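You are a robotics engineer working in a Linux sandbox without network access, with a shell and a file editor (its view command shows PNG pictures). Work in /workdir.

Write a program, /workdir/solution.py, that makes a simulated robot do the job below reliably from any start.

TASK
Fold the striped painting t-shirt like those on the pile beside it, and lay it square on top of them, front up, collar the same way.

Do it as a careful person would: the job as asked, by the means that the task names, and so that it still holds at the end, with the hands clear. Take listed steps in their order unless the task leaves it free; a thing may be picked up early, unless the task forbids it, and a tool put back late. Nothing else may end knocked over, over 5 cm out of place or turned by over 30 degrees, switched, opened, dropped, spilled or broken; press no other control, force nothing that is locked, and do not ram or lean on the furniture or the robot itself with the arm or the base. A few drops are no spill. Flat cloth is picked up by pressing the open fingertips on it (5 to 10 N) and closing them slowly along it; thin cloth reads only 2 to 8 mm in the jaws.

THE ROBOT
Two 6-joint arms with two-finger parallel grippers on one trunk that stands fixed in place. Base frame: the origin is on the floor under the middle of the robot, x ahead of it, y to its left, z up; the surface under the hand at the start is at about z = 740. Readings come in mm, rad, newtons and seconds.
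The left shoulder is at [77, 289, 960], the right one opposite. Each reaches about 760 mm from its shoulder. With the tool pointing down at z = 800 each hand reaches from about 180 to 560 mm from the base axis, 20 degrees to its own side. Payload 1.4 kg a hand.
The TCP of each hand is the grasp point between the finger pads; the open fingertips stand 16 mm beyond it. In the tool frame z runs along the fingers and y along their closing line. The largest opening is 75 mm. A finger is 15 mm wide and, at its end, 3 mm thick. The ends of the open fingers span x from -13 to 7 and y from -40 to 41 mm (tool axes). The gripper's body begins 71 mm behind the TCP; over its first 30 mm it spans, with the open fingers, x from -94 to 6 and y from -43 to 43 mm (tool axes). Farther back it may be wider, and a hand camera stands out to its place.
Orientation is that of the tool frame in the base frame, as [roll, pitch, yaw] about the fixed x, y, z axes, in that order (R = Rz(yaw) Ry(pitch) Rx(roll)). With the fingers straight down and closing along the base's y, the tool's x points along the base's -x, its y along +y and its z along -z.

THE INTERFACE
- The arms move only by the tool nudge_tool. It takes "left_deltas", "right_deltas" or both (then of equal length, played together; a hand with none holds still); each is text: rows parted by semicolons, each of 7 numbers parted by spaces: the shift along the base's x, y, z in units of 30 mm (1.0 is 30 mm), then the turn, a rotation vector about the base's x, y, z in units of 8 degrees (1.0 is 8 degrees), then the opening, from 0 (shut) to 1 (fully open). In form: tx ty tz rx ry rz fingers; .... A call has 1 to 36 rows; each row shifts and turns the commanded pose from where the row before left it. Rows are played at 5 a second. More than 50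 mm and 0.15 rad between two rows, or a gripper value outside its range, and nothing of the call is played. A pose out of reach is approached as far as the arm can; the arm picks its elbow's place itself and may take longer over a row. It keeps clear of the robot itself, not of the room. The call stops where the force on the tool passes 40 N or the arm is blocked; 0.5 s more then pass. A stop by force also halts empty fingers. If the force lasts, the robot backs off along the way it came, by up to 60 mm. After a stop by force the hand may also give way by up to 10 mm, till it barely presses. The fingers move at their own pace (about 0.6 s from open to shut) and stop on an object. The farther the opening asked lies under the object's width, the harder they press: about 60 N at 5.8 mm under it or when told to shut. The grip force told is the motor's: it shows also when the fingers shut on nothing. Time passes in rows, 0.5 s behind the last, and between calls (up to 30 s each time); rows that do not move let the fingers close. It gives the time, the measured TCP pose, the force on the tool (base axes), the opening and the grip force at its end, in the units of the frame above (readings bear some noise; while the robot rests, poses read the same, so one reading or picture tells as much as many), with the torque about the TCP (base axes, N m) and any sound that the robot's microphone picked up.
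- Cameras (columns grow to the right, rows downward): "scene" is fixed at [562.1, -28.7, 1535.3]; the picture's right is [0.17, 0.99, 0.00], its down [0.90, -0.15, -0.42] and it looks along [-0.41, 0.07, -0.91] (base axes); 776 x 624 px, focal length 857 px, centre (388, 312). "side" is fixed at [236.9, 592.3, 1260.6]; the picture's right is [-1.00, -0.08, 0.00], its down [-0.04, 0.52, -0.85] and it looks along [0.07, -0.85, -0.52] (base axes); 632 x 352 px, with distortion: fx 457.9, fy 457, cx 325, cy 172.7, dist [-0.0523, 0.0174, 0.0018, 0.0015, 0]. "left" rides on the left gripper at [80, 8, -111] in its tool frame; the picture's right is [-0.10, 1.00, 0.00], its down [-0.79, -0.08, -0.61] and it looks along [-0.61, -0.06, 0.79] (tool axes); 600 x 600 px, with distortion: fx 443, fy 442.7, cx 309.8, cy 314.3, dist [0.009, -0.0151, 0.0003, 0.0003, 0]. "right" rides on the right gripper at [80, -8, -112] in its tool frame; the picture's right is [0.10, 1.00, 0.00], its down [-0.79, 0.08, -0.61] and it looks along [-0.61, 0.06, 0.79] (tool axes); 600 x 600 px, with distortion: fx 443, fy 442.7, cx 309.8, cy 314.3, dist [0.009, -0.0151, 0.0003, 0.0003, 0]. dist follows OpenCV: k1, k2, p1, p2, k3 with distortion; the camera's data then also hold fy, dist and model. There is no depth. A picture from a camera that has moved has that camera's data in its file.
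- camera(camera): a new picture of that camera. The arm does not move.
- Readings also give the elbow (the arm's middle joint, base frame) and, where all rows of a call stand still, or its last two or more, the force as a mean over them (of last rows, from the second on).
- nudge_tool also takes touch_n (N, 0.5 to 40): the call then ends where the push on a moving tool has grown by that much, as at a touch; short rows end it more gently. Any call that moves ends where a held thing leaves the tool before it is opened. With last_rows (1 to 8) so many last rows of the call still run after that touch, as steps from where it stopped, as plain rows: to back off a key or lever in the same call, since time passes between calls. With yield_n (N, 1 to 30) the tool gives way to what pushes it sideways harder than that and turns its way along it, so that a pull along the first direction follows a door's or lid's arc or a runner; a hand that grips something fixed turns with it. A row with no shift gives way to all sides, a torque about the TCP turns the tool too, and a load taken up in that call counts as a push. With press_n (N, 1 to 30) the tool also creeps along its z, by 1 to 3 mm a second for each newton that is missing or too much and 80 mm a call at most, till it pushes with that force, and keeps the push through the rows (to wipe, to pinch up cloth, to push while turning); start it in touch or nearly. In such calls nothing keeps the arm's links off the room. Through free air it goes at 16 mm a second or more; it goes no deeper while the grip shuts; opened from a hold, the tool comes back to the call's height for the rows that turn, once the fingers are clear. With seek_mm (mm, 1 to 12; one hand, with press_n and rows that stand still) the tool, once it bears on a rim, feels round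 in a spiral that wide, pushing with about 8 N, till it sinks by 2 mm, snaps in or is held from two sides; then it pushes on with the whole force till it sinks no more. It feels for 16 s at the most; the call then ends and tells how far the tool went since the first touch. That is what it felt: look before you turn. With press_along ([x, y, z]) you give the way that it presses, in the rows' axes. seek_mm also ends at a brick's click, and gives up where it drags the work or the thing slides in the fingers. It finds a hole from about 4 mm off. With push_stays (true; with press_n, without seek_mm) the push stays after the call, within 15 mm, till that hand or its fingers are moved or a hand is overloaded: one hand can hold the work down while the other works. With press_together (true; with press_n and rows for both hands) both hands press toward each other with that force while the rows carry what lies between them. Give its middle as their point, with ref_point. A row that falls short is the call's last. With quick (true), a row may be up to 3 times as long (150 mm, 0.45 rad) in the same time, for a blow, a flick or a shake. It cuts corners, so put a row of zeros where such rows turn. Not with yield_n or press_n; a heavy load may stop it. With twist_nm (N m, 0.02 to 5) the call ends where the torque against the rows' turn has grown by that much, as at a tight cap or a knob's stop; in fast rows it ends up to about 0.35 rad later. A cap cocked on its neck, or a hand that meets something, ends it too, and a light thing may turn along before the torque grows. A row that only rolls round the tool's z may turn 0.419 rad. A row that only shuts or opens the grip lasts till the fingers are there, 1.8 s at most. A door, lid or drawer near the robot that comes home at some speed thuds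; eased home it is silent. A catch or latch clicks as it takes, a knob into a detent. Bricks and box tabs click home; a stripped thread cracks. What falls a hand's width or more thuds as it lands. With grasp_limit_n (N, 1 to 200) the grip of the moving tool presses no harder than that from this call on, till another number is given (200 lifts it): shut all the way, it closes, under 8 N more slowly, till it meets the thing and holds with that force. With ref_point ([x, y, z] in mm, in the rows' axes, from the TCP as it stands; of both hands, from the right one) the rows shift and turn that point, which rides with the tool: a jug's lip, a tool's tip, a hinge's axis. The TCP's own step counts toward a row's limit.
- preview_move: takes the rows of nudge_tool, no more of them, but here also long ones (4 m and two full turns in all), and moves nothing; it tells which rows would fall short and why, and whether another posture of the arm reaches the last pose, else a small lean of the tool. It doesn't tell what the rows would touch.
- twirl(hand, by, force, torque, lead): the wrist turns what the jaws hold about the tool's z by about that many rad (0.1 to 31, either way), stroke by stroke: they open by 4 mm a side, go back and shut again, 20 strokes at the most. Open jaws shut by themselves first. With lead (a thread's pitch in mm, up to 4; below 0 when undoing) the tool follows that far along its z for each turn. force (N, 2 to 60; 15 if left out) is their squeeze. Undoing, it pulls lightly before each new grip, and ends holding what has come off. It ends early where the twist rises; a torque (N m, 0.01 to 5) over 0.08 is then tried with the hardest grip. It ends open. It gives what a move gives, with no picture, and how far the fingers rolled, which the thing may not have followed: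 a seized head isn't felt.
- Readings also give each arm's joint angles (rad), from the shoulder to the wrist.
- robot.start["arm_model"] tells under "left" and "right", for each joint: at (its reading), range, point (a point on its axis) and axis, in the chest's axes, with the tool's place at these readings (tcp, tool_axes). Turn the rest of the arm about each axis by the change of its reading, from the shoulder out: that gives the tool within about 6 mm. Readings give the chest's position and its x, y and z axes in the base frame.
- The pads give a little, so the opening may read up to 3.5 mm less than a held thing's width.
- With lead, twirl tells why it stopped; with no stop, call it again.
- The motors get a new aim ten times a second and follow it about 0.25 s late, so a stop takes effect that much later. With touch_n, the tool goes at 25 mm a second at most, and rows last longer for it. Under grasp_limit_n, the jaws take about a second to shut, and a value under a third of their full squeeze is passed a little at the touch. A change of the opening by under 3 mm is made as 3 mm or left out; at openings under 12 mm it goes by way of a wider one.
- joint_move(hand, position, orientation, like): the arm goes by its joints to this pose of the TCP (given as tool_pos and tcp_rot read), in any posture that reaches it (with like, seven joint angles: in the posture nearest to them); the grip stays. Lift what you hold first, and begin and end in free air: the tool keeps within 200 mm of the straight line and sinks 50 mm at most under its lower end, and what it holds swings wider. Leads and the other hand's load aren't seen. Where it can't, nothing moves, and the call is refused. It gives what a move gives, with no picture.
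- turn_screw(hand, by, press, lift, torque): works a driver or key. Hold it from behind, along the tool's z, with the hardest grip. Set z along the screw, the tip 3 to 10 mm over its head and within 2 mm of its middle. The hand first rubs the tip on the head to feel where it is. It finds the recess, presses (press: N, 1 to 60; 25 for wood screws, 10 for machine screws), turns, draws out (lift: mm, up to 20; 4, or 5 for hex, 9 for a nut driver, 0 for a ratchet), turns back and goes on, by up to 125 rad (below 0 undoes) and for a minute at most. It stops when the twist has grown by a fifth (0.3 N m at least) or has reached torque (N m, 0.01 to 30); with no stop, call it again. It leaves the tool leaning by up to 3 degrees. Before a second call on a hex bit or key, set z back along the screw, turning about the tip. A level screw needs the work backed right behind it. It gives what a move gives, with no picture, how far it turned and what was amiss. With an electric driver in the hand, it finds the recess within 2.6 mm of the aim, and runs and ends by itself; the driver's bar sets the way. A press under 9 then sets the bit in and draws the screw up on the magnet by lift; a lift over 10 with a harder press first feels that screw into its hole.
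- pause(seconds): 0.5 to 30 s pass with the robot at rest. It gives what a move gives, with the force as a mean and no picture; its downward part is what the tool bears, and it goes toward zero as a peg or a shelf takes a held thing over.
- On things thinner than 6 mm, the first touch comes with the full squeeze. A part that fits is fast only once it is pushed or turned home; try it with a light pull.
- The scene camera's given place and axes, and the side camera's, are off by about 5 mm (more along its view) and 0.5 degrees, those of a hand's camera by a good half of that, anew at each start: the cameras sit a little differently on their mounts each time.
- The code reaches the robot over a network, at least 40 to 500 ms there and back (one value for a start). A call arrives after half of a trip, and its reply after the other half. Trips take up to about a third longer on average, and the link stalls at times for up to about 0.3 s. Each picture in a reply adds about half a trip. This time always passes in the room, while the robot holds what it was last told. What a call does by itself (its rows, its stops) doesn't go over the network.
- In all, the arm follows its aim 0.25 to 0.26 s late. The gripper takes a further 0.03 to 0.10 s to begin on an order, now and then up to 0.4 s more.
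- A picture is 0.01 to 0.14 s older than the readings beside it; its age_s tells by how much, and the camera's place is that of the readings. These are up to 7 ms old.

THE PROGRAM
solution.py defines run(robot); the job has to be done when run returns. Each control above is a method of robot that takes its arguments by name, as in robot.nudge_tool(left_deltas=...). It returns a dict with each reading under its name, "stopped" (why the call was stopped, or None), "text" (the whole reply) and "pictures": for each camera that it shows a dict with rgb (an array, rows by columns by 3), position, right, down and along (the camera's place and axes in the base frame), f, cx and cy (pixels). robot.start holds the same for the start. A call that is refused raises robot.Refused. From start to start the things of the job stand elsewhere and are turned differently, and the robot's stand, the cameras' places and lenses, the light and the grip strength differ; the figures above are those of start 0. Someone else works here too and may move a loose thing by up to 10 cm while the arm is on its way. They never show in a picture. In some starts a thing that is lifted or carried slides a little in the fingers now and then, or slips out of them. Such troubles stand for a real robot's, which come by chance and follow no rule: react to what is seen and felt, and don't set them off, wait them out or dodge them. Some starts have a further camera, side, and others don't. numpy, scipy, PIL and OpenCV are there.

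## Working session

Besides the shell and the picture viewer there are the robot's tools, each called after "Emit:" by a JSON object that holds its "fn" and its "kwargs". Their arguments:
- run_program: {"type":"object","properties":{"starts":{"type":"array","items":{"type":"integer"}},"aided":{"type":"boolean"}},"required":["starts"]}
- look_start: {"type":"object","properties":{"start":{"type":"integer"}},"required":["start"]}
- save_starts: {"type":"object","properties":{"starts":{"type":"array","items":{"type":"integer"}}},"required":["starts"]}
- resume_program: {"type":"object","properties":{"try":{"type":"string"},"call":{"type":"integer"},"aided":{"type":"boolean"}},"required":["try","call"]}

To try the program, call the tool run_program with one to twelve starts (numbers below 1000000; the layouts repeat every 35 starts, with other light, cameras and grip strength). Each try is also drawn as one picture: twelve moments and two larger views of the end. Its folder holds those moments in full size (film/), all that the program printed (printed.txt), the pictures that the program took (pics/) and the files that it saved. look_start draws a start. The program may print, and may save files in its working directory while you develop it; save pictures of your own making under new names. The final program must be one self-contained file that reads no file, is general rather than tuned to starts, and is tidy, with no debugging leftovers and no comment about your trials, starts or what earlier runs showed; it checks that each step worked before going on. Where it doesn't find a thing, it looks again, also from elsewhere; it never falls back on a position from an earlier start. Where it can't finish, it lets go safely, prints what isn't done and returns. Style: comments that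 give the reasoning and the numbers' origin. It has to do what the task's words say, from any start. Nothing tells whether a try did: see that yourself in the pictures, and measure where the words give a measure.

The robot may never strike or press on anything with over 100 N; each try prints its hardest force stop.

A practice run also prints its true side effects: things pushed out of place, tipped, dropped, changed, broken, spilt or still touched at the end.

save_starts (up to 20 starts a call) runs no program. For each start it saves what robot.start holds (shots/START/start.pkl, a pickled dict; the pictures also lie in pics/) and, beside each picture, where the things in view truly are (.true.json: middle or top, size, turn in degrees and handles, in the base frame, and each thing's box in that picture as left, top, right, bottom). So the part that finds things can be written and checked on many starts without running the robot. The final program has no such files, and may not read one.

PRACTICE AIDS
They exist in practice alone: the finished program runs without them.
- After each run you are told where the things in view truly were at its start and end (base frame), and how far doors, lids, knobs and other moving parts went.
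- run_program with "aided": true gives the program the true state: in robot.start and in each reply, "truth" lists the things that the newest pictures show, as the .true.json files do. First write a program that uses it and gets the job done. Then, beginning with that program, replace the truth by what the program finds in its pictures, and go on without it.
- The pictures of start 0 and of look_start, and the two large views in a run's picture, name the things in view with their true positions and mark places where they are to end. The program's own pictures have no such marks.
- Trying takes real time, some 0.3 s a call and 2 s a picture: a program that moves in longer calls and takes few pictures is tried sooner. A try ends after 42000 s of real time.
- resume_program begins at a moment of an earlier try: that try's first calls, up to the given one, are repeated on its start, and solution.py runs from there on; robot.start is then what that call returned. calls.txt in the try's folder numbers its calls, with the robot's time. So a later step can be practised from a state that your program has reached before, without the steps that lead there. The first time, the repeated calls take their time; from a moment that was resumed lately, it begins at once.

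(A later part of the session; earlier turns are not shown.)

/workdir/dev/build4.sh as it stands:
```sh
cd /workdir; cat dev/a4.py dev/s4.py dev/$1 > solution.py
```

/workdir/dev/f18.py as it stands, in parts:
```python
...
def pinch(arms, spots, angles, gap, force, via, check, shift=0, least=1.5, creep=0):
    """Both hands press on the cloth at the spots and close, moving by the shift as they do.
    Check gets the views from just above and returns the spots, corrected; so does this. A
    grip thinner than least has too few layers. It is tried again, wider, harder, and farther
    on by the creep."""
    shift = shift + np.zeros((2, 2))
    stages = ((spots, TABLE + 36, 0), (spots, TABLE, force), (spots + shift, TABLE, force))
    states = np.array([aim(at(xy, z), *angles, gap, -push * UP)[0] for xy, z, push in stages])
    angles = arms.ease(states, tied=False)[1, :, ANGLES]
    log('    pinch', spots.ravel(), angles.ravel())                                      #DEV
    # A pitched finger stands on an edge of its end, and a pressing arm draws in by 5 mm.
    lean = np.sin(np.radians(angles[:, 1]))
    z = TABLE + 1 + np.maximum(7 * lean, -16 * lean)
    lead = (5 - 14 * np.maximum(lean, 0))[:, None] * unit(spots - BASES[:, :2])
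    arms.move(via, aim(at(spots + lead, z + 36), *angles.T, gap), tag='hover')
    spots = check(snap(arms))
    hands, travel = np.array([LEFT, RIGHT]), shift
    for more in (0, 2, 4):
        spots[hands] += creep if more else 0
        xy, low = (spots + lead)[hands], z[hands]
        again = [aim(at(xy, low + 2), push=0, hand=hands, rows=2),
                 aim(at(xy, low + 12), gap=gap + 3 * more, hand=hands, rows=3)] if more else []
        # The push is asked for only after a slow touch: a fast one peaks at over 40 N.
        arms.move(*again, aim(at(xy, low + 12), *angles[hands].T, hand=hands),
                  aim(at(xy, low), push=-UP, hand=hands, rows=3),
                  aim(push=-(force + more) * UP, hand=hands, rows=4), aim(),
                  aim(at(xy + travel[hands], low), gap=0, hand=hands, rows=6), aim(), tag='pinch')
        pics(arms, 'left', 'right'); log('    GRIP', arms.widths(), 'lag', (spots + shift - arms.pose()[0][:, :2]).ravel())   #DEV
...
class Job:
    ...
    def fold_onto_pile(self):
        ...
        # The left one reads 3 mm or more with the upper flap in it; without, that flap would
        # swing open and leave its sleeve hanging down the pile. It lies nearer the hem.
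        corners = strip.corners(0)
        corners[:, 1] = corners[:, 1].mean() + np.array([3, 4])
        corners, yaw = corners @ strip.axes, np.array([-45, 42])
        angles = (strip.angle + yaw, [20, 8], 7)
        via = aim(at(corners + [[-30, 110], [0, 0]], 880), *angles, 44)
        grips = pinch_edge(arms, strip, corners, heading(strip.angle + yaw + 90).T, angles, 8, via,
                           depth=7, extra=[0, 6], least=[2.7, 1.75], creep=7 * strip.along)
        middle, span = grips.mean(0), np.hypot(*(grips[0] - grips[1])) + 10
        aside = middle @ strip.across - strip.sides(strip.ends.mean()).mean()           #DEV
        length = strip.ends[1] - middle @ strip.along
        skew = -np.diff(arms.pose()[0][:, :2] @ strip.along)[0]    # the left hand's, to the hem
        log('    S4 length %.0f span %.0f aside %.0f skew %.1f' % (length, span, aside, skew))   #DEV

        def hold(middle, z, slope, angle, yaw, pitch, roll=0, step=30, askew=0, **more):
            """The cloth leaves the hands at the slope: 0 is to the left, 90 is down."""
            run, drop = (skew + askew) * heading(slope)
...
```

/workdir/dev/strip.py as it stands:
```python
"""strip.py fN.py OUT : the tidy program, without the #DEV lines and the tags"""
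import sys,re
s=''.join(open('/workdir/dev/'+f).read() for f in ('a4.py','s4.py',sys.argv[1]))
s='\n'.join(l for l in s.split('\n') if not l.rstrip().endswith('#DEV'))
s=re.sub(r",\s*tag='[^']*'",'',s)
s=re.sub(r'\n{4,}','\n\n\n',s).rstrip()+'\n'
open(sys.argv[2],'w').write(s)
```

```bash
cd /workdir && grep -v '^\[' runs/035_start331/log.txt | cut -c1-220 | tail -120; ls runs/035_start331
```

```text
.. hover slack/stand/table/gap [  8. 130.  94.  19.] spare 0 of 13 end [405.  -0. 780. -56.  23.   7. 549. -22. 780.  30.  28.   6.]
     off [-1.6  2.6  0.6  2.  -3.3  2.1] F [-3.9, 4.3, 2.1] [-0.1, -0.5, 1.5] w [44.  43.5]
    HOVER agree 0.51 0.98
.. pinch slack/stand/table/gap [ 10. 120.  70.  16.] spare 0 of 16 end [420.  10. 744. -56.  23.   7. 536.  -2. 744.  30.  21.   7.]
     off [ -1.8  -5.5   0.2   8.5 -11.4   0.9] F [-4.3, 0.5, 11.0] [-0.6, -3.7, 11.1] w [2.2 1.2]
    GRIP [2.2 1.2] lag [ 2.1  5.2 -8.5 11.4]
.. pinch slack/stand/table/gap [  8. 117.  60.  15.] spare 0 of 21 end [424.  24. 744. -56.  27.   7. 526.  20. 744.  30.  21.   7.]
     off [ -3.8 -11.9   0.2  17.  -18.8   0.8] F [-3.1, -1.3, 15.0] [-2.5, -5.9, 13.3] w [3.6 0. ]
    GRIP [3.6 0. ] lag [ 1.4  4.9 -5.9  3.9]
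.. pinch slack/stand/table/gap [  8. 125.  49.  15.] spare 0 of 21 end [424.  24. 744. -56.  31.   7. 520.  32. 744.  30.  21.   7.]
     off [  1.1 -13.    0.8  22.6 -18.5   1.1] F [-0.3, -1.8, 12.6] [-2.6, -5.3, 15.1] w [3.6 2.9]
    GRIP [3.6 2.9] lag [-3.5  5.9 -3.7 -1.5]
    S4 length 388 span 131 aside -5 skew -24.6
.. pull slack/stand/table/gap [  8. 135.  71.  15.] spare 0 of 13 end [ 386. -163.  941.  -54.   55.   -5.  517. -173.  919.   33.   18.   -5.]
     off [ 0.   5.2 -3.  -2.   1.4 -1.2] F [-3.3, 5.8, -1.9] [1.8, 1.2, 0.1] w [3.2 2.9]
    TRUTH hem  low [ 459. -164.  750.] [-11.] [0]
    TRUTH hem t up [ 445. -173.  771.] [-10.] [0]
    TRUTH hem hirt [459. -54. 814.] [ 462.  141.  760.  498.  123.  755.  381. -123.  883.  465. -103.  852.] [ 433. -190.  925.] [954.]
    HEM end 326 expected 321 swing -5 beside -1.00
.. drag slack/stand/table/gap [  9. 147. 202.  62.] spare 0 of 9 end [ 361. -322. 1049.  -61.   67.   -0.  492. -331. 1025.   33.   33.    0.]
     off [ 5.4  4.  -4.   0.1 -1.4 -6.7] F [-5.1, 14.1, -5.9] [-3.3, 1.1, -4.5] w [3.2 2.9]
.. S4 slack/stand/table/gap [ 11. 108. 124.  15.] spare 0 of 16 end [ 397.  -99.  822.  -16.   25.  -36.  522. -146.  818.   29.   10.  -25.]
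     off [ 5.  -2.3  4.   1.6 -0.7  3. ] F [1.9, -1.5, 1.3] [2.9, 0.6, 1.7] w [3.1 2.9]
.. release slack/stand/table/gap [  8. 108. 124.  16.] spare 0 of 6 end [ 403.  -64.  892.  -15.   26.  -36.  527. -111.  888.   32.   12.  -25.]
     off [-1.4 -1.6 -3.6  0.5 -1.1 -9. ] F [-0.2, -1.0, -2.2] [0.3, -0.2, -2.0] w [28.1 27.9]
.. aside slack/stand/table/gap [  8. 165. 206.  20.] spare 0 of 8 end [ 360.  240. 1000.  -45.    1.    1.  527. -111.  888.   32.   12.  -25.]
     off [ 0.5 -2.7 -1.5  1.  -0.8 -7.2] F [6.0, -1.0, 4.1] [-3.6, -3.6, -1.3] w [28.1 27.9]
.. see pile slack/stand/table/gap [  6. 233. 228. 167.] spare 0 of 9 end [ 360.  240. 1000.  -45.    1.    1.  400. -127. 1045.   91.   -1.  -15.]
     off [ 0.5 -2.2 -1.7  2.4  1.5 -0.7] F [0.8, -0.3, 0.1] [1.6, 0.7, 1.0] w [28.1 74.8]
.. see pile slack/stand/table/gap [  8. 233. 337. 186.] spare 0 of 4 end [ 360.  240. 1000.  -45.    1.    1.  400. -202. 1045.   95.  -15.  -16.]
     off [ 0.5 -1.9 -1.7 -1.3  1.8 -1.2] F [-0.2, 0.1, 0.0] [5.6, 4.6, 4.6] w [28.1 74.8]
.. see pile slack/stand/table/gap [  8. 233. 337. 235.] spare 0 of 3 end [ 360.  240. 1000.  -45.    1.    1.  400. -277. 1045.   93.  -18.  -12.]
     off [ 0.5 -1.9 -1.7 -0.5  0.7 -0.5] F [0.5, -0.7, -0.6] [0.2, 0.9, 0.4] w [28.1 74.8]
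    YOKE 0.016 0.046 ratio 0.35
    TRUTH done  low [ 459. -164.  750.] [-11.] [0]
    TRUTH done t up [ 445. -173.  771.] [-10.] [0]
    TRUTH done hirt [ 434. -170.  796.] [ 408.  -76.  798.  445.  -82.  788.  417. -166.  808.  411. -129.  798.] [464. -98. 792.] [831.]
    RESULT [ 5.4 -0.8] [-3.9 16.4]
.. aside slack/stand/table/gap [  8. 233. 337. 286.] spare 0 of 1 end [ 360.  240. 1000.  -45.    1.    1.  400. -277. 1045.   93.  -18.  -12.]
     off [ 0.5 -1.2 -1.8 -0.5 -0.3 -0.3] F [-1.2, -1.2, -1.5] [0.6, -0.2, 0.6] w [28.1 74.8]
.. see pile slack/stand/table/gap [  8. 233. 337. 190.] spare 0 of 3 end [ 360.  240. 1000.  -45.    1.    1.  400. -177. 1045.   95.  -14.  -18.]
     off [ 0.5 -1.5 -1.7  1.  -1.3 -1. ] F [0.1, -0.2, -0.5] [4.3, 4.6, 5.0] w [28.1 74.8]
.. see pile slack/stand/table/gap [  8. 233. 337. 211.] spare 0 of 3 end [ 360.  240. 1000.  -45.    1.    1.  400. -247. 1045.   94.  -17.  -14.]
     off [ 0.5 -1.5 -1.7  2.5  0.3 -1.2] F [-0.2, 0.3, -1.1] [4.1, 3.0, 2.4] w [28.1 74.8]
    PILE [ 446.3 -173.5   77.5  225.9  201.1] meant [ 452.1 -176.5   81.   227.3  185.6] agree 0.88 0.98 stripes [17. 52. 41. 41.]
    TRUTH pile  low [ 459. -164.  750.] [-11.] [0]
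    TRUTH pile t up [ 445. -173.  771.] [-10.] [0]
    TRUTH pile hirt [ 434. -170.  796.] [ 408.  -76.  798.  445.  -82.  788.  417. -166.  808.  411. -129.  798.] [464. -98. 792.] [831.]
.. to clamp slack/stand/table/gap [ 7. 20. 51. 14.] spare 0 of 20 end [ 326. -147.  756.  -96.    2.   43.  570. -201.  756.  -13.   11.    0.]
     off [-0.2  0.1  1.3  2.2 -0.3  4.9] F [-2.0, 9.6, 2.6] [8.4, 2.5, 0.6] w [ 0.  74.8]
.. skim slack/stand/table/gap [ 7. 25. 51. 28.] spare 0 of 3 end [ 345. -151.  756.  -94.    0.   43.  552. -197.  756.  -13.    7.    0.]
     off [-0.3 -0.9  2.3  0.8 -2.4 -1.2] F [-2.4, 9.3, 1.8] [-12.5, -2.9, 0.7] w [ 0.  74.8]
    SKIM want [756. 756.] lift [0. 0.] tips [ 344.6 -152.   758.3  552.4 -199.1  754.8]
.. skim slack/stand/table/gap [ 8. 41. 42. 34.] spare 0 of 3 end [ 363. -155.  747.  -94.    0.   43.  533. -193.  753.  -13.    3.    0.]
     off [-0.8  0.7  2.2  8.3 -3.5  1.5] F [-3.9, 10.0, 1.6] [2.7, 1.2, -0.9] w [ 0.  74.8]
    SKIM want [749. 752.] lift [-2.3  1.2] tips [ 362.7 -154.5  749.   541.2 -196.2  754.7]
.. skim slack/stand/table/gap [ 6. 53. 42. 28.] spare 0 of 3 end [ 363. -155.  747.  -94.    0.   43.  533. -193.  750.  -13.    2.    0.]
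     off [ 0.7  0.3  2.6  6.4 -2.4  3.5] F [-3.1, -2.1, 0.0] [4.8, -0.1, 1.3] w [ 0.  74.8]
    SKIM want [749. 752.] lift [-2.2 -1.5] tips [ 364.1 -154.9  749.4  539.4 -195.   754. ]
.. skim slack/stand/table/gap [ 8. 35. 42. 30.] spare 0 of 10 end [ 335. -129.  746. -124.    0.   42.  465. -245.  748.  -42.  -11.   -0.]
     off [ 1.7 -0.3 -1.2  6.6 -0.6 -4.6] F [-1.4, -0.8, -0.8] [12.7, -3.0, -2.1] w [ 0.  74.8]
    SKIM want [749. 752.] lift [-2.6 -3.5] tips [ 336.9 -129.6  745.2  471.7 -245.2  743.9]
.. skim slack/stand/table/gap [49. 36. 45. 94.] spare 0 of 8 end [ 325. -118.  749. -147.    0.   41.  398. -276.  757.  -65.  -12.    0.]
     off [ 0.2  0.2 -4.   1.9 -3.9 -7.2] F [-0.8, -0.1, -1.1] [4.5, -3.1, -1.8] w [ 0.  74.8]
    SKIM want [749. 752.] lift [-0.3  4.6] tips [ 324.9 -118.3  744.7  400.1 -279.6  749.4]
.. skim slack/stand/table/gap [25. 40. 47. 95.] spare 0 of 8 end [ 320. -120.  749. -170.    0.   40.  325. -294.  759.  -88.  -12.    0.]
     off [-0.3  2.6 -4.2 -1.4 -2.5 -3.4] F [-2.0, 4.0, -2.2] [3.8, -2.9, -1.6] w [ 0.  74.8]
    SKIM want [749. 752.] lift [-0.3  7.2] tips [ 319.6 -117.6  744.5  323.7 -296.3  755.8]
.. lag slack/stand/table/gap [25. 51. 48. 94.] spare 0 of 3 end [ 320. -123.  749. -170.    0.   40.  327. -291.  759.  -88.  -12.    0.]
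     off [-0.6  4.9 -4.4 -3.2 -5.  -3.7] F [-1.8, 7.9, 2.7] [0.6, -3.8, -1.4] w [ 0.  74.8]
.. unclamp slack/stand/table/gap [ 19.  49.  48. 103.] spare 0 of 10 end [ 318.  -68.  890. -170.    0.   40.  327. -346.  890.  -88.  -12.    0.]
     off [-0.2  0.1 -3.5 -1.  -0.8 -5.5] F [-0.8, -0.2, -2.6] [-0.1, -0.4, -1.9] w [ 0.  74.8]
.. aside slack/stand/table/gap [  8. 109. 199. 228.] spare 0 of 17 end [ 360.  240. 1000.  -45.    1.    1.  327. -346.  890.  -88.  -12.    0.]
     off [-0.3 -1.3 -0.2 -1.2 -0.4 -5.2] F [1.1, -0.4, -0.8] [-1.2, 1.6, -2.1] w [ 0.  74.8]
.. see pile slack/stand/table/gap [  8. 156. 215. 228.] spare 0 of 23 end [ 360.  240. 1000.  -45.    1.    1.  342. -205. 1045.   95.  -12.  -15.]
     off [ 0.1 -1.2 -0.3  1.  -0.7 -1.5] F [-0.5, -0.1, -1.2] [4.9, 3.7, 4.2] w [ 0.  74.8]
.. see pile slack/stand/table/gap [  8. 233. 337. 249.] spare 0 of 3 end [ 360.  240. 1000.  -45.    1.    1.  342. -275. 1045.   93.  -17.  -13.]
     off [-0.1 -1.   0.   0.   1.5 -1.6] F [-2.6, 0.9, -1.0] [3.3, 3.2, 3.0] w [ 0.  74.8]
    PILE [ 333.9 -194.9    3.5  222.3  211.9] meant [ 322.5 -205.     1.7  227.3  185.6] agree 0.88 0.99 stripes [-10.  47.  50.  52.]
    TRUTH pile  low [ 343. -201.  750.] [-86.] [0]
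    TRUTH pile t up [ 329. -201.  771.] [-84.] [0]
    TRUTH pile hirt [ 328. -190.  796.] [ 413. -139.  798.  417. -176.  788.  328. -172.  809.  363. -157.  798.] [ 410. -197.  792.] [830.]
.. to push slack/stand/table/gap [  8. 125.  70.  85.] spare 0 of 12 end [ 360.  240. 1000.  -45.    1.    1.  329.  -66.  756.   93.  -15.    0.]
     off [ 0.  -0.9  0.1  0.3  0.5  1.3] F [-0.8, 1.1, -1.9] [3.5, 4.2, -0.8] w [ 0.  74.8]
.. skim slack/stand/table/gap [  8. 126.  70. 129.] spare 0 of 2 end [ 360.  240. 1000.  -45.    1.    1.  330.  -86.  756.   93.  -15.    0.]
     off [ 0.  -1.   0.1 -3.   0.1 -2.3] F [-0.8, 0.5, -1.1] [2.2, 3.9, -1.4] w [ 0.  74.8]
    SKIM want [ nan 756.] lift [0. 0.] tips [ 360.   239.  1000.1  327.3  -85.9  753.7]
.. skim slack/stand/table/gap [  8. 127.  67. 146.] spare 0 of 2 end [ 360.  240. 1000.  -45.    1.    1.  332. -106.  753.   93.  -15.    0.]
     off [ 0.  -1.1  0.1 -1.   2.7 -2.2] F [-1.0, -1.1, -1.0] [1.0, 3.9, -1.3] w [ 0.  74.8]
    SKIM want [ nan 751.] lift [0.  2.3] tips [ 360.   238.9 1000.1  330.5 -103.4  751.1]
.. skim slack/stand/table/gap [  8. 127.  67. 168.] spare 0 of 3 end [ 360.  240. 1000.  -45.    1.    1.  332. -152.  753.   93.  -15.    0.]
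     off [ 0.  -1.1  0.1 -0.6  6.1 -2.9] F [-1.5, 1.3, -0.2] [-3.1, -1.7, 0.9] w [ 0.  74.8]
    SKIM want [ nan 751.] lift [0.  2.2] tips [ 360.   238.9 1000.1  331.4 -146.2  750.4]
.. skim slack/stand/table/gap [  8. 128.  67. 209.] spare 0 of 3 end [ 360.  240. 1000.  -45.    1.    1.  332. -199.  754.   93.  -15.    0.]
     off [ 0.  -1.1  0.1 -0.5  5.  -3.3] F [-1.1, 1.1, -1.2] [3.8, 6.0, -2.0] w [ 0.  74.8]
    SKIM want [ nan 751.] lift [0.  2.9] tips [ 360.   238.9 1000.1  331.9 -193.6  750.5]
.. skim slack/stand/table/gap [  8. 129.  68. 253.] spare 0 of 3 end [ 360.  240. 1000.  -45.    1.    1.  333. -245.  754.   93.  -15.    0.]
     off [ 0.1 -1.1  0.2  1.4  5.4 -2.6] F [-1.5, 1.0, -1.1] [-1.8, 1.3, 0.0] w [ 0.  74.8]
    SKIM want [ nan 751.] lift [0.  3.3] tips [ 360.1  238.9 1000.2  334.3 -239.5  751.7]
.. skim slack/stand/table/gap [  8. 129.  67. 298.] spare 0 of 3 end [ 360.  240. 1000.  -45.    1.    1.  333. -291.  754.   92.  -15.    0.]
     off [ 0.1 -1.1  0.2  3.5  5.3 -0.4] F [-1.2, 0.4, -1.5] [1.8, 3.0, -0.5] w [ 0.  74.8]
    SKIM want [ nan 751.] lift [0.  2.6] tips [ 360.1  238.9 1000.2  336.8 -285.9  753.2]
.. skim slack/stand/table/gap [  8. 129.  65. 344.] spare 0 of 3 end [ 360.  240. 1000.  -45.    1.    1.  334. -337.  751.   92.  -15.    0.]
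     off [ 0.1 -1.1  0.2  8.9  6.5  2. ] F [-0.5, 1.2, -1.7] [-0.4, 3.7, 6.4] w [ 0.  74.6]
    SKIM want [ nan 751.] lift [0.  0.4] tips [ 360.1  238.9 1000.2  342.7 -331.   753.5]
.. skim slack/stand/table/gap [  8. 128.  63. 391.] spare 0 of 3 end [ 360.  240. 1000.  -45.    1.    1.  334. -384.  749.   92.  -15.    0.]
     off [ 0.1 -1.1  0.2 12.2  7.1  4.9] F [-1.7, 0.3, -0.4] [1.6, 4.4, 4.2] w [ 0.  74.8]
    SKIM want [ nan 751.] lift [ 0. -2.] tips [ 360.1  238.9 1000.2  346.4 -376.7  753.9]
.. pushed slack/stand/table/gap [  8. 128.  67. 358.] spare 0 of 5 end [ 360.  240. 1000.  -45.    1.    1.  333. -339.  880.   92.  -15.    0.]
     off [ 0.1 -1.1  0.2 -0.5  0.4 -6. ] F [-1.3, -0.1, -0.3] [-1.1, -0.1, -2.7] w [ 0.  74.8]
.. aside slack/stand/table/gap [  8. 155. 194. 358.] spare 0 of 1 end [ 360.  240. 1000.  -45.    1.    1.  333. -339.  880.   92.  -15.    0.]
     off [ 0.1 -1.1  0.2 -0.6  0.3 -6. ] F [-0.7, -0.1, -0.6] [-0.5, -0.5, -1.7] w [ 0.  74.8]
.. see pile slack/stand/table/gap [  8. 175. 225. 385.] spare 0 of 5 end [ 360.  240. 1000.  -45.    1.    1.  354. -473. 1045.   90.  -20.   -0.]
     off [ 0.2 -1.1  0.2 -1.9 -0.8 -2.5] F [-1.3, -0.1, -1.4] [-4.3, 1.5, -3.8] w [ 0.  74.8]
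.. see pile slack/stand/table/gap [  8. 233. 337. 488.] spare 0 of 2 end [ 360.  240. 1000.  -45.    1.    1.  354. -543. 1045.   88.  -21.    0.]
     off [ 0.2 -1.2  0.2 -5.1  0.4 -2.2] F [-1.2, -0.1, -2.1] [1.7, -0.7, 1.3] w [ 0.  74.8]
    PILE [ 344.1 -467.7   -2.4  221.1  207.2] meant [ 333.9 -472.7    1.7  227.3  185.6] agree 0.73 0.99 stripes [-11.  44.  56.  53.]
    TRUTH pile  low [ 355. -471.  750.] [-88.] [0]
    TRUTH pile t up [ 339. -475.  771.] [-88.] [0]
    TRUTH pile hirt [ 339. -465.  796.] [ 427. -420.  798.  428. -457.  788.  341. -447.  809.  376. -434.  798.] [ 420. -477.  792.] [830.]
calls.txt
film
film.png
log.txt
pics
printed.txt
solution.py
top01.pkl
top01_cal.png
top02.pkl
top02_pile.png
top03.pkl
top03_shape.png
top04.pkl
top04_shape.png
top05.pkl
top05_pile.png
top06.pkl
top06_pile.png
top07.pkl
top07_pile.png
top08.pkl
top08_hem.png
top09.pkl
top09_yoke.png
top10.pkl
top10_done.png
top11.pkl
top11_pile.png
top12.pkl
top12_pile.png
top13.pkl
top13_pile.png
```

```bash
cd /workdir && sed -n 225,445p dev/f18.py | grep -v '#DEV' | head -230
```

```text
    shift = (sweep + np.reshape(extra, (-1, 1))) * inward
    return pinch(arms, spots, angles, gap, force, via, check, shift, **retry) + sweep * inward


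def release(arms, sweep=(0, 0)):
    """Open a little, so that the fingers miss the table, slip off the cloth and rise."""
    arms.holding = False
    tips = arms.state[:, XYZ] + at(sweep, 0)
    arms.move(aim(gap=28), aim(tips, step=14), aim(tips + 70 * UP), tag='release')


def let_go(arms):
    """From anywhere: set down what is held, open, and rise clear of the things. Whatever
    stops one of these moves, the others are still tried."""
    tips = arms.state[:, XYZ] + 8 * UP
    if arms.holding:
        tips[:, 2] = np.minimum(tips[:, 2], PILE_TOP + 40)
    arms.holding = False
    lifted = at(tips, np.maximum(tips[:, 2], PILE_TOP + 100))
    for goal in (aim(tips, push=0, step=25, rows=2), aim(gap=40, rows=2), aim(lifted, step=25)):
        with contextlib.suppress(Trouble, arms.robot.Refused):
            arms.move(goal, tag='let go')


def slide_shirt(arms, pose, shift, inner):
    """Draw the flat shirt along under the open fingers, held as near the hem as the table
    allows. Friction holds the soft arms back by a twentieth of the way."""
    lines = [placed([(a, side) for a in range(28, 300, 4)], pose) for side in (135, -135)]
    spots = np.array([line[np.argmax(line[:, 0] + shift[0] > inner)] for line in lines])
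    ends, low = spots + 1.05 * shift, TABLE + 7
    arms.move(aim(at(spots + [40, 0], 860), [-10, 10], -20, 0, 50), aim(at(spots, low + 20)),
              aim(at(spots, low), push=-5 * UP, rows=3), aim(), aim(at(ends, low), step=10), aim(),
              aim(at(ends, low + 20), push=0, rows=3), aim(at(ends + [70, 0], 880)), tag='slide')


def stroke_collar(arms, pile):
    """Brush a curled collar forward with the right hand's open fingers, pitched for their tips
    to lead. They pass a centimetre above the new top, so as not to drag it along."""
    def spot(way, height, **more):
        return aim(at(placed((way, 0), pile), PILE_TOP + height), pile[2], 30, 0, 66, hand=RIGHT,
                   **more)

    arms.move(spot(-15, 110), tag='to stroke')
    skim(arms, [[spot(-15, 45, step=25)], [spot(0, 35, step=10)],
                [spot(70, 35, step=14), spot(135, 35, step=20), spot(145, 110)]])


def lay_down(length, drag):
    """(way, height) of the hands that lay a hanging cloth flat. It hangs as a chain whose
    pull is the friction (0.5) of the part that lies, and is dragged a little to stay taut."""
    part = np.array([0.06, 0.15, 0.26, 0.38, 0.5, 0.66])
    pull, hanging = 0.5 * part * length, (1 - part) * length
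    way = part * length + pull * np.arcsinh(hanging / pull) + drag * np.minimum(1, 2 * part)
    return zip(way, np.hypot(hanging, pull) - pull)


def trail(length, lift):
    """How far the end of a dragged strip trails the hands that hold it at the lift. It
    hangs as that chain does, with a friction of 0.6; its stiffness adds 32 mm."""
    hanging = np.arange(50, length - 5)
    pull = 0.6 * (length - hanging)
    return np.interp(lift, np.hypot(hanging, pull) - pull,
                     length - hanging + pull * np.arcsinh(hanging / pull)) + 32


# --------------------------------------------------------------------------------------
# Moving the pile
# --------------------------------------------------------------------------------------

TURN_Y = -205.0       # the pile is turned here, as far right as the left hand reaches it
# The fingertips push on the lower shirt, which bears the rest: at half its height, and
# 11 mm inside its outline, since the rounded edge gives no hold.
PILE_FOOT, PILE_INSET = TABLE + 11, 11.0


def skim(arms, legs):
    """Go close above the table, in legs of one or more goals. The arms sag by anything up to
    a centimetre, while the tips have only 6 mm each way between digging into the table and
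    riding over the lower shirt. So each leg is raised by what the readings show the last
    one to lack. The first leg is in free air; the left tips are raised little beyond what
    that one asks, since they would take the edge of the shirt up with them. Returns how far
    a further leg would be raised."""
    lift, most = np.zeros((2, 10)), None
    for goals in legs:
        arms.move(*[(goal + lift, step, rows) for goal, step, rows in goals], tag='skim')
        lack = np.nan_to_num(goals[-1][0][:, 2] - arms.pose()[0][:, 2])
        most = [lack[LEFT] + 2, 14] if most is None else most
        lift[:, 2] = np.clip(lift[:, 2] + lack, -8, most)
    return lift[:, 2]


def push_pile(arms, pile, goal):
    """The right hand pushes the pile sideways with both fingers, whose tips lead. Their
    face is 7 mm from the TCP."""
    way = np.sign(goal[1] - pile[1])

    def spot(pose, room, z, **more):
        tip = placed((3, -way * (pile[4] / 2 - PILE_INSET + 7 + room)), pose)
        return aim(at(tip, z), pose[2] - 90 * way, hand=RIGHT, **more)

    arms.move(spot(pile, 45, 900, pitch=0, roll=0, gap=OPEN), spot(pile, 40, 810, pitch=-15),
              spot(pile, 40, PILE_FOOT + 5, rows=3), tag='to push')
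    poses = np.linspace(pile, goal, 2 + int(abs(goal[1] - pile[1]) / 50))
    lift = skim(arms, [[spot(pile, 20, PILE_FOOT + 5, step=10)]]
                + [[spot(pose, 0, PILE_FOOT, step=18)] for pose in poses])[RIGHT]
    arms.move(spot(goal, 35, PILE_FOOT + lift + 12, step=20), spot(goal, 45, 880), tag='pushed')


def carry_pile(arms, poses, squeeze):
    """Both hands clamp the pile by its sides and slide it through the poses. The left wrist
    cannot turn the upright side of its fingers to the pile. Their other sides slope by 30
    degrees, so that hand leans further than that, for its tips to lead. As the pile turns,
    it leans a little more, which keeps its wrist off the right arm."""
    def sides(pose, room, z, squeeze=0, **more):
        left, right = pose[4] / 2 - PILE_INSET + room + np.array([3, 7])
        push = np.outer([-squeeze, squeeze], at(heading(pose[2] + 90), 0))
        return aim(at(placed([(0, left), (0, -right)], pose), z),
                   pose[2] - np.array([172, 90]), [0, -12], [40 + pose[2] / 30, 0], [0, OPEN],
                   push, **more)

    first, last = poses[0], poses[-1]
    # A pose every 6 degrees keeps the hands on their circle round the pile's middle.
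    between = [a + (b - a) * part for a, b in zip(poses, poses[1:])
               for part in np.linspace(0, 1, 2 + int(abs(b - a)[2] / 6))[1:]]
    arms.move(sides(first, 52, 900), sides(first, 38, 810), sides(first, 38, PILE_FOOT + 5, rows=3),
              tag='to clamp')
    # Under the squeeze the left hand is apt to ride up and the right one to sag.
    foot = PILE_FOOT + np.array([-2, 1])
    closing = [[sides(first, 19, PILE_FOOT + 5, step=10)], [sides(first, 0, foot, step=10)],
               [sides(first, 0, foot, squeeze, rows=3)]]
    sliding = [[sides(pose, 0, foot, squeeze, step=14) for pose in leg]
               for leg in np.array_split(between, 1 + len(between) // 6)]
    foot = foot + skim(arms, closing + sliding)
    # The pile's friction holds the soft arms back; the readings tell by how much.
    lag = at(arms.state[:, XYZ] - arms.pose()[0], 0)
    arms.move(aim(arms.state[:, XYZ] + lag, rows=2), aim(), tag='lag')
    arms.move(sides(last, 0, foot, rows=3), sides(last, 34, foot + 3, step=12),
              sides(last, 42, 810), sides(last, 52, 890), tag='unclamp')


# --------------------------------------------------------------------------------------
# The job
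# --------------------------------------------------------------------------------------

class Job:
    """The steps in their order. Each looks for itself, so that it can be tried again."""

    def __init__(self, robot):
        self.arms = Arms(robot)
        self.pile = None      # where the pile was last seen
        self.home = None      # where it stood before it was moved
        self.frame = None     # where the first fold is laid: (x, y) at the collar, and angle
        self.strip = None     # the shirt's shape with both sides folded in
        self.region = None    # the map's cells that it takes, while it lies beside the pile
        self.inner = None     # the least x at which fingers press on the table

    def attempt(self, step, tries=3):
        """Try a step till it works, letting go after each failure. A picture that lacks
        what is measured in it is such a failure too."""
        for _ in range(tries):
            try:
                return step()
            except (Trouble, self.arms.robot.Refused, ValueError, IndexError) as trouble:
                reason = str(trouble)
                let_go(self.arms)
        raise Trouble(reason)

    def grips(self, pose):
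        """Two points of the right fold line, each 33 mm from its end: cloth that hangs farther
        beyond a grip curls under. The fold comes to lie a few millimetres outside them."""
        return placed([(33, 4 - self.pile[4] / 2), (398, 11 - self.pile[4] / 2)], pose)

    def place_shirt(self):
        """Find both things, and slide the shirt till the hands reach its right fold line."""
        for _ in range(3):
            pose, views = find_shirt(self.arms)
            self.pile = find_pile(self.arms, filled(placed(SHIRT, pose)), self.pile)
            pile = placed(FOLDED * self.pile[3:], self.pile)
            if self.frame is None:
                # The table is taken to end 45 mm short of the nearest thing on it. The near
                # sleeve will reach 300 mm from the fold. Below x = 218 a hand would meet the
                # platform. The fold is laid askew, which brings its collar nearer.
                edge = min(placed(SHIRT, pose)[:, 0].min(), pile[:, 0].min()) - 45
                self.inner = max(218, edge + 20)
                self.frame = np.array([max(537, edge + 315), -12, -13])
            shifts = np.moveaxis(np.mgrid[-140:141:4, -140:141:4], 0, -1).reshape(-1, 2)
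            near, far = (grip + shifts - BASES[RIGHT, :2] for grip in self.grips(pose))
            room = placed(SHIRT, pose)[:, 1].min() + shifts[:, 1] - pile[:, 1].max()
            # The right hand presses well up to 578 mm out. The left wrist must stay 80 mm
            # short of the right arm's plane, where that elbow is, and within its own reach.
            beyond = dot(near, heading(angle_of(far) + 90).T)[:, 0]
            near_x, near_y = (near + BASES[RIGHT, :2]).T
            lack = np.maximum([np.hypot(*far.T) - 578, 3 * (80 - beyond), -160 - near_y,
                               5 * (self.inner - near_x), 5 * (15 - room)], 0)
            # Cloth follows well toward the hem; sideways it is more apt to ruck.
            shift = shifts[((lack ** 2).sum(0) + shifts ** 2 @ [0.02, 0.4]).argmin()]
            if np.hypot(*shift) < 28:       # so little the hands make up for by leaning
                return pose, views
            slide_shirt(self.arms, pose, shift, self.inner)
        raise Trouble("the shirt stays out of reach")

    def fold_first_side(self):
        """Lift the shirt by its right fold line, turn it a quarter, and lay it down away
        from the robot. It then lies face down, collar to the right, that side folded in."""
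        arms = self.arms
        pose, views = self.place_shirt()

        def check(close_views):
            found, errors = fit_shirt(views + close_views, pose, arms.errors)
            marks = table_map(close_views, errors, TABLE + 2)
```

```bash
cd /workdir && cat dev/h26.py; for f in runs/0[23]*/log.txt; do python3 - "$f" <<'E'
import sys,re
t=open(sys.argv[1]).read()
i=t.find('S4 length')
if i<0: sys.exit()
j=t.rfind('edge moved',0,i)
g=re.findall(r'GRIP (\[.*?\]) lag (\[.*?\])',t[j:i])
if len(g)>1: print(sys.argv[1][5:-8], ' | '.join(a+' '+b for a,b in g), t[i:i+50].split('\n')[0])
E
done
```

```text
import glob,re,numpy as np,sys
num=lambda s:[float(x) for x in re.findall(r'-?\d+\.?\d*',s)]
rows=[];names=[]
for d in sorted(sum([glob.glob(p) for p in sys.argv[1:]],[])):
    try:
        L=open(d+'/log.txt').read().split('\n')
        k=[i for i,l in enumerate(L) if l.startswith('    S4 length')][-1]
        p=[i for i,l in enumerate(L[:k]) if l.startswith('    pinch')][-1]
        G=[num(l) for l in L[p:k] if l.startswith('    GRIP')]
        nxt=lambda key:[l for l in L[k:] if l.startswith(key)][0]
        up=num(nxt('    TRUTH done t up')); sh=np.array(num(nxt('    TRUTH done hirt')))
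        a=np.radians(up[3]+89); ax=np.array([[np.cos(a),np.sin(a)],[-np.sin(a),np.cos(a)]])
        SH=[num(l) for l in L[:k] if l.startswith('    SHAPE')]; e=num([l for l in L if l.startswith('    edges')][-1])
        S=SH[-2]; a=np.radians(S[0]); cy=np.array([-np.sin(a),np.cos(a)])@e[2:4]-S[1]; T=SH[-1]
        rows.append([G[0][0],G[-1][0],len(G),cy,T[-5]-T[-4],T[-5],T[4]-T[1],G[0][2],G[0][3],(ax@(sh[12:14]-sh[:2]))[1],sh[14],sh[2],(ax@(sh[15:17]-up[:2]))[0],sh[17]]); names.append(d[5:8]+' '+d[-3:])
    except Exception as e: pass
R=np.array(rows); cols='w0 w n cuffY dwid wid0 nearY lagx lagy sleeveB sleeveZ midz neckA neckZ'.split(); print(len(R),'    ',' '.join('%6s'%c for c in cols))
for i in np.argsort(R[:,0]):
    if R[i,0]<2.9 or R[i,0]>5 or R[i,2]>1 or len(R)<25: print(names[i],' '.join('%6.1f'%x if j<2 else '%6.0f'%x for j,x in enumerate(R[i])))
print('dwid vs cuffY',np.polyfit(R[:,3]-108,R[:,4],1),np.corrcoef(R[:,3],R[:,4])[0,1],'w0 vs cuffY',np.corrcoef(R[:,3],R[:,0])[0,1],'sleeve vs cuffY',np.corrcoef(R[:,3],R[:,9])[0,1])
for lo,hi in((0,2.55),(2.55,3),(3,4),(4,9)):
    m=(R[:,1]>=lo)&(R[:,1]<hi); print(lo,hi,m.sum(),'sleeve mean %.0f, >58: %d'%(R[m,9].mean(),(R[m,9]>58).sum()),'neck %.0f sd %.0f'%(R[m,12].mean(),R[m,12].std()))
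022_start237 [2.9 0. ] [ 6.   3.7 -8.1 10.6] | [2.9 0. ] [ 5.5  3.9 -3.2  0.4] | [2.9 2.2] [ 5.3  4.  -3.6  2.2] S4 length 402 span 143 aside 0 skew -12.0
024_start233 [3.2 0. ] [ 6.1  3.  -9.9 11.8] | [3.2 2.5] [ 3.   4.2 -2.8 -0.1] S4 length 403 span 123 aside 6 skew -13.0
031_start506 [2.  1.7] [ 4.1  8.5 -4.7 10.7] | [2.  2.2] [ 3.1  8.8 -3.2  1.3] S4 length 400 span 139 aside 2 skew -14.6
035_start239 [2.5 3. ] [ 3.5  4.4 -9.3  8.4] | [2.7 3. ] [ 1.2  1.4 -9.3  8.4] | [3. 3.] [ 0.7 -0.  -9.4  8.4] S4 length 381 span 141 aside -2 skew 18.5
035_start319 [2.3 4.2] [ 8.2  6.9 -7.5  9.1] | [2.8 4.2] [ 1.7  4.7 -7.2  8.9] S4 length 391 span 128 aside 0 skew -0.9
035_start331 [2.2 1.2] [ 2.1  5.2 -8.5 11.4] | [3.6 0. ] [ 1.4  4.9 -5.9  3.9] | [3.6 2.9] [-3.5  5.9 -3.7 -1.5] S4 length 388 span 131 aside -5 skew -24.6
```

```bash
cd /workdir && cp dev/f18.py dev/f19.py && python3 - <<'E'
p='dev/f19.py'; t=open(p).read()
def rep(a,b):
    global t
    assert t.count(a)==1,a
    t=t.replace(a,b)
rep("    shift = shift + np.zeros((2, 2))\n    stages","    shift, creep = shift + np.zeros((2, 2)), creep + np.zeros((2, 2))\n    stages")
rep("        spots[hands] += creep if more else 0\n","        spots[hands] += creep[hands] if more else 0\n")
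rep("depth=7, extra=[0, 6], least=[2.7, 1.75], creep=7 * strip.along)","depth=7, extra=[0, 6], least=[2.7, 1.75],\n                           creep=np.outer([7, 0], strip.along))")
open(p,'w').write(t)
E
bash dev/build4.sh f19.py && python3 dev/dry3.py 2,22 '!!|FAILED|TROUBLE' 2>/dev/null | tail; python3 dev/strip.py f19.py solution.py && cp solution.py dev/final_v3.py && awk 'length>100' solution.py | wc -l; diff dev/final_v2.py solution.py; python3 -m pyflakes solution.py 2>/dev/null
```

```text
2 time 220 cpu 7.4
In doubt: the collar is curled, or it lies a little far back.
22 time 232 cpu 7.5
0
759c759
< def pinch(arms, spots, angles, gap, force, via, check, shift=0, least=1.5):
---
> def pinch(arms, spots, angles, gap, force, via, check, shift=0, least=1.5, creep=0):
762,763c762,764
<     grip thinner than least has too few layers, and is tried again, wider and harder."""
<     shift = shift + np.zeros((2, 2))
---
>     grip thinner than least has too few layers. It is tried again, wider, harder, and farther
>     on by the creep."""
>     shift, creep = shift + np.zeros((2, 2)), creep + np.zeros((2, 2))
773c774
<     hands, ends = np.array([LEFT, RIGHT]), spots + shift
---
>     hands, travel = np.array([LEFT, RIGHT]), shift
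774a776
>         spots[hands] += creep[hands] if more else 0
782c784
<                   aim(at((ends + lead)[hands], low), gap=0, hand=hands, rows=6), aim())
---
>                   aim(at(xy + travel[hands], low), gap=0, hand=hands, rows=6), aim())
784c786
<         ends = ends + 1.3 * np.clip(spots + shift - arms.pose()[0][:, :2], -15, 15)
---
>         travel = travel + 1.3 * np.clip(spots + shift - arms.pose()[0][:, :2], -15, 15)
794c796
< def pinch_edge(arms, shape, near, inward, angles, force, via, depth=12, extra=0, least=1.5):
---
> def pinch_edge(arms, shape, near, inward, angles, force, via, depth=12, extra=0, **retry):
808c810
<     return pinch(arms, spots, angles, gap, force, via, check, shift, least) + sweep * inward
---
>     return pinch(arms, spots, angles, gap, force, via, check, shift, **retry) + sweep * inward
1073c1075,1077
<         travel = np.c_[ways, [0, np.clip(shape.ends[0] + 108 - cuff[1], -45, 0)]] @ shape.axes
---
>         # Turned so, the sleeve reaches farther across, by its slope of 0.55.
>         turn = np.array([0, np.clip(cuff[1] - shape.ends[0] - 108, 0, 45)])
>         travel = np.c_[ways + 0.55 * turn, -turn] @ shape.axes
1124a1129,1130
>         # The left one reads 3 mm or more with the upper flap in it; without, that flap would
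>         # swing open and leave its sleeve hanging down the pile. It lies nearer the hem.
1126c1132
<         corners[:, 1] = corners[:, 1].mean() + np.array([0, 4])
---
>         corners[:, 1] = corners[:, 1].mean() + np.array([3, 4])
1131c1137,1138
<                            depth=7, extra=[0, 6], least=1.75)
---
>                            depth=7, extra=[0, 6], least=[2.7, 1.75],
>                            creep=np.outer([7, 0], strip.along))
```

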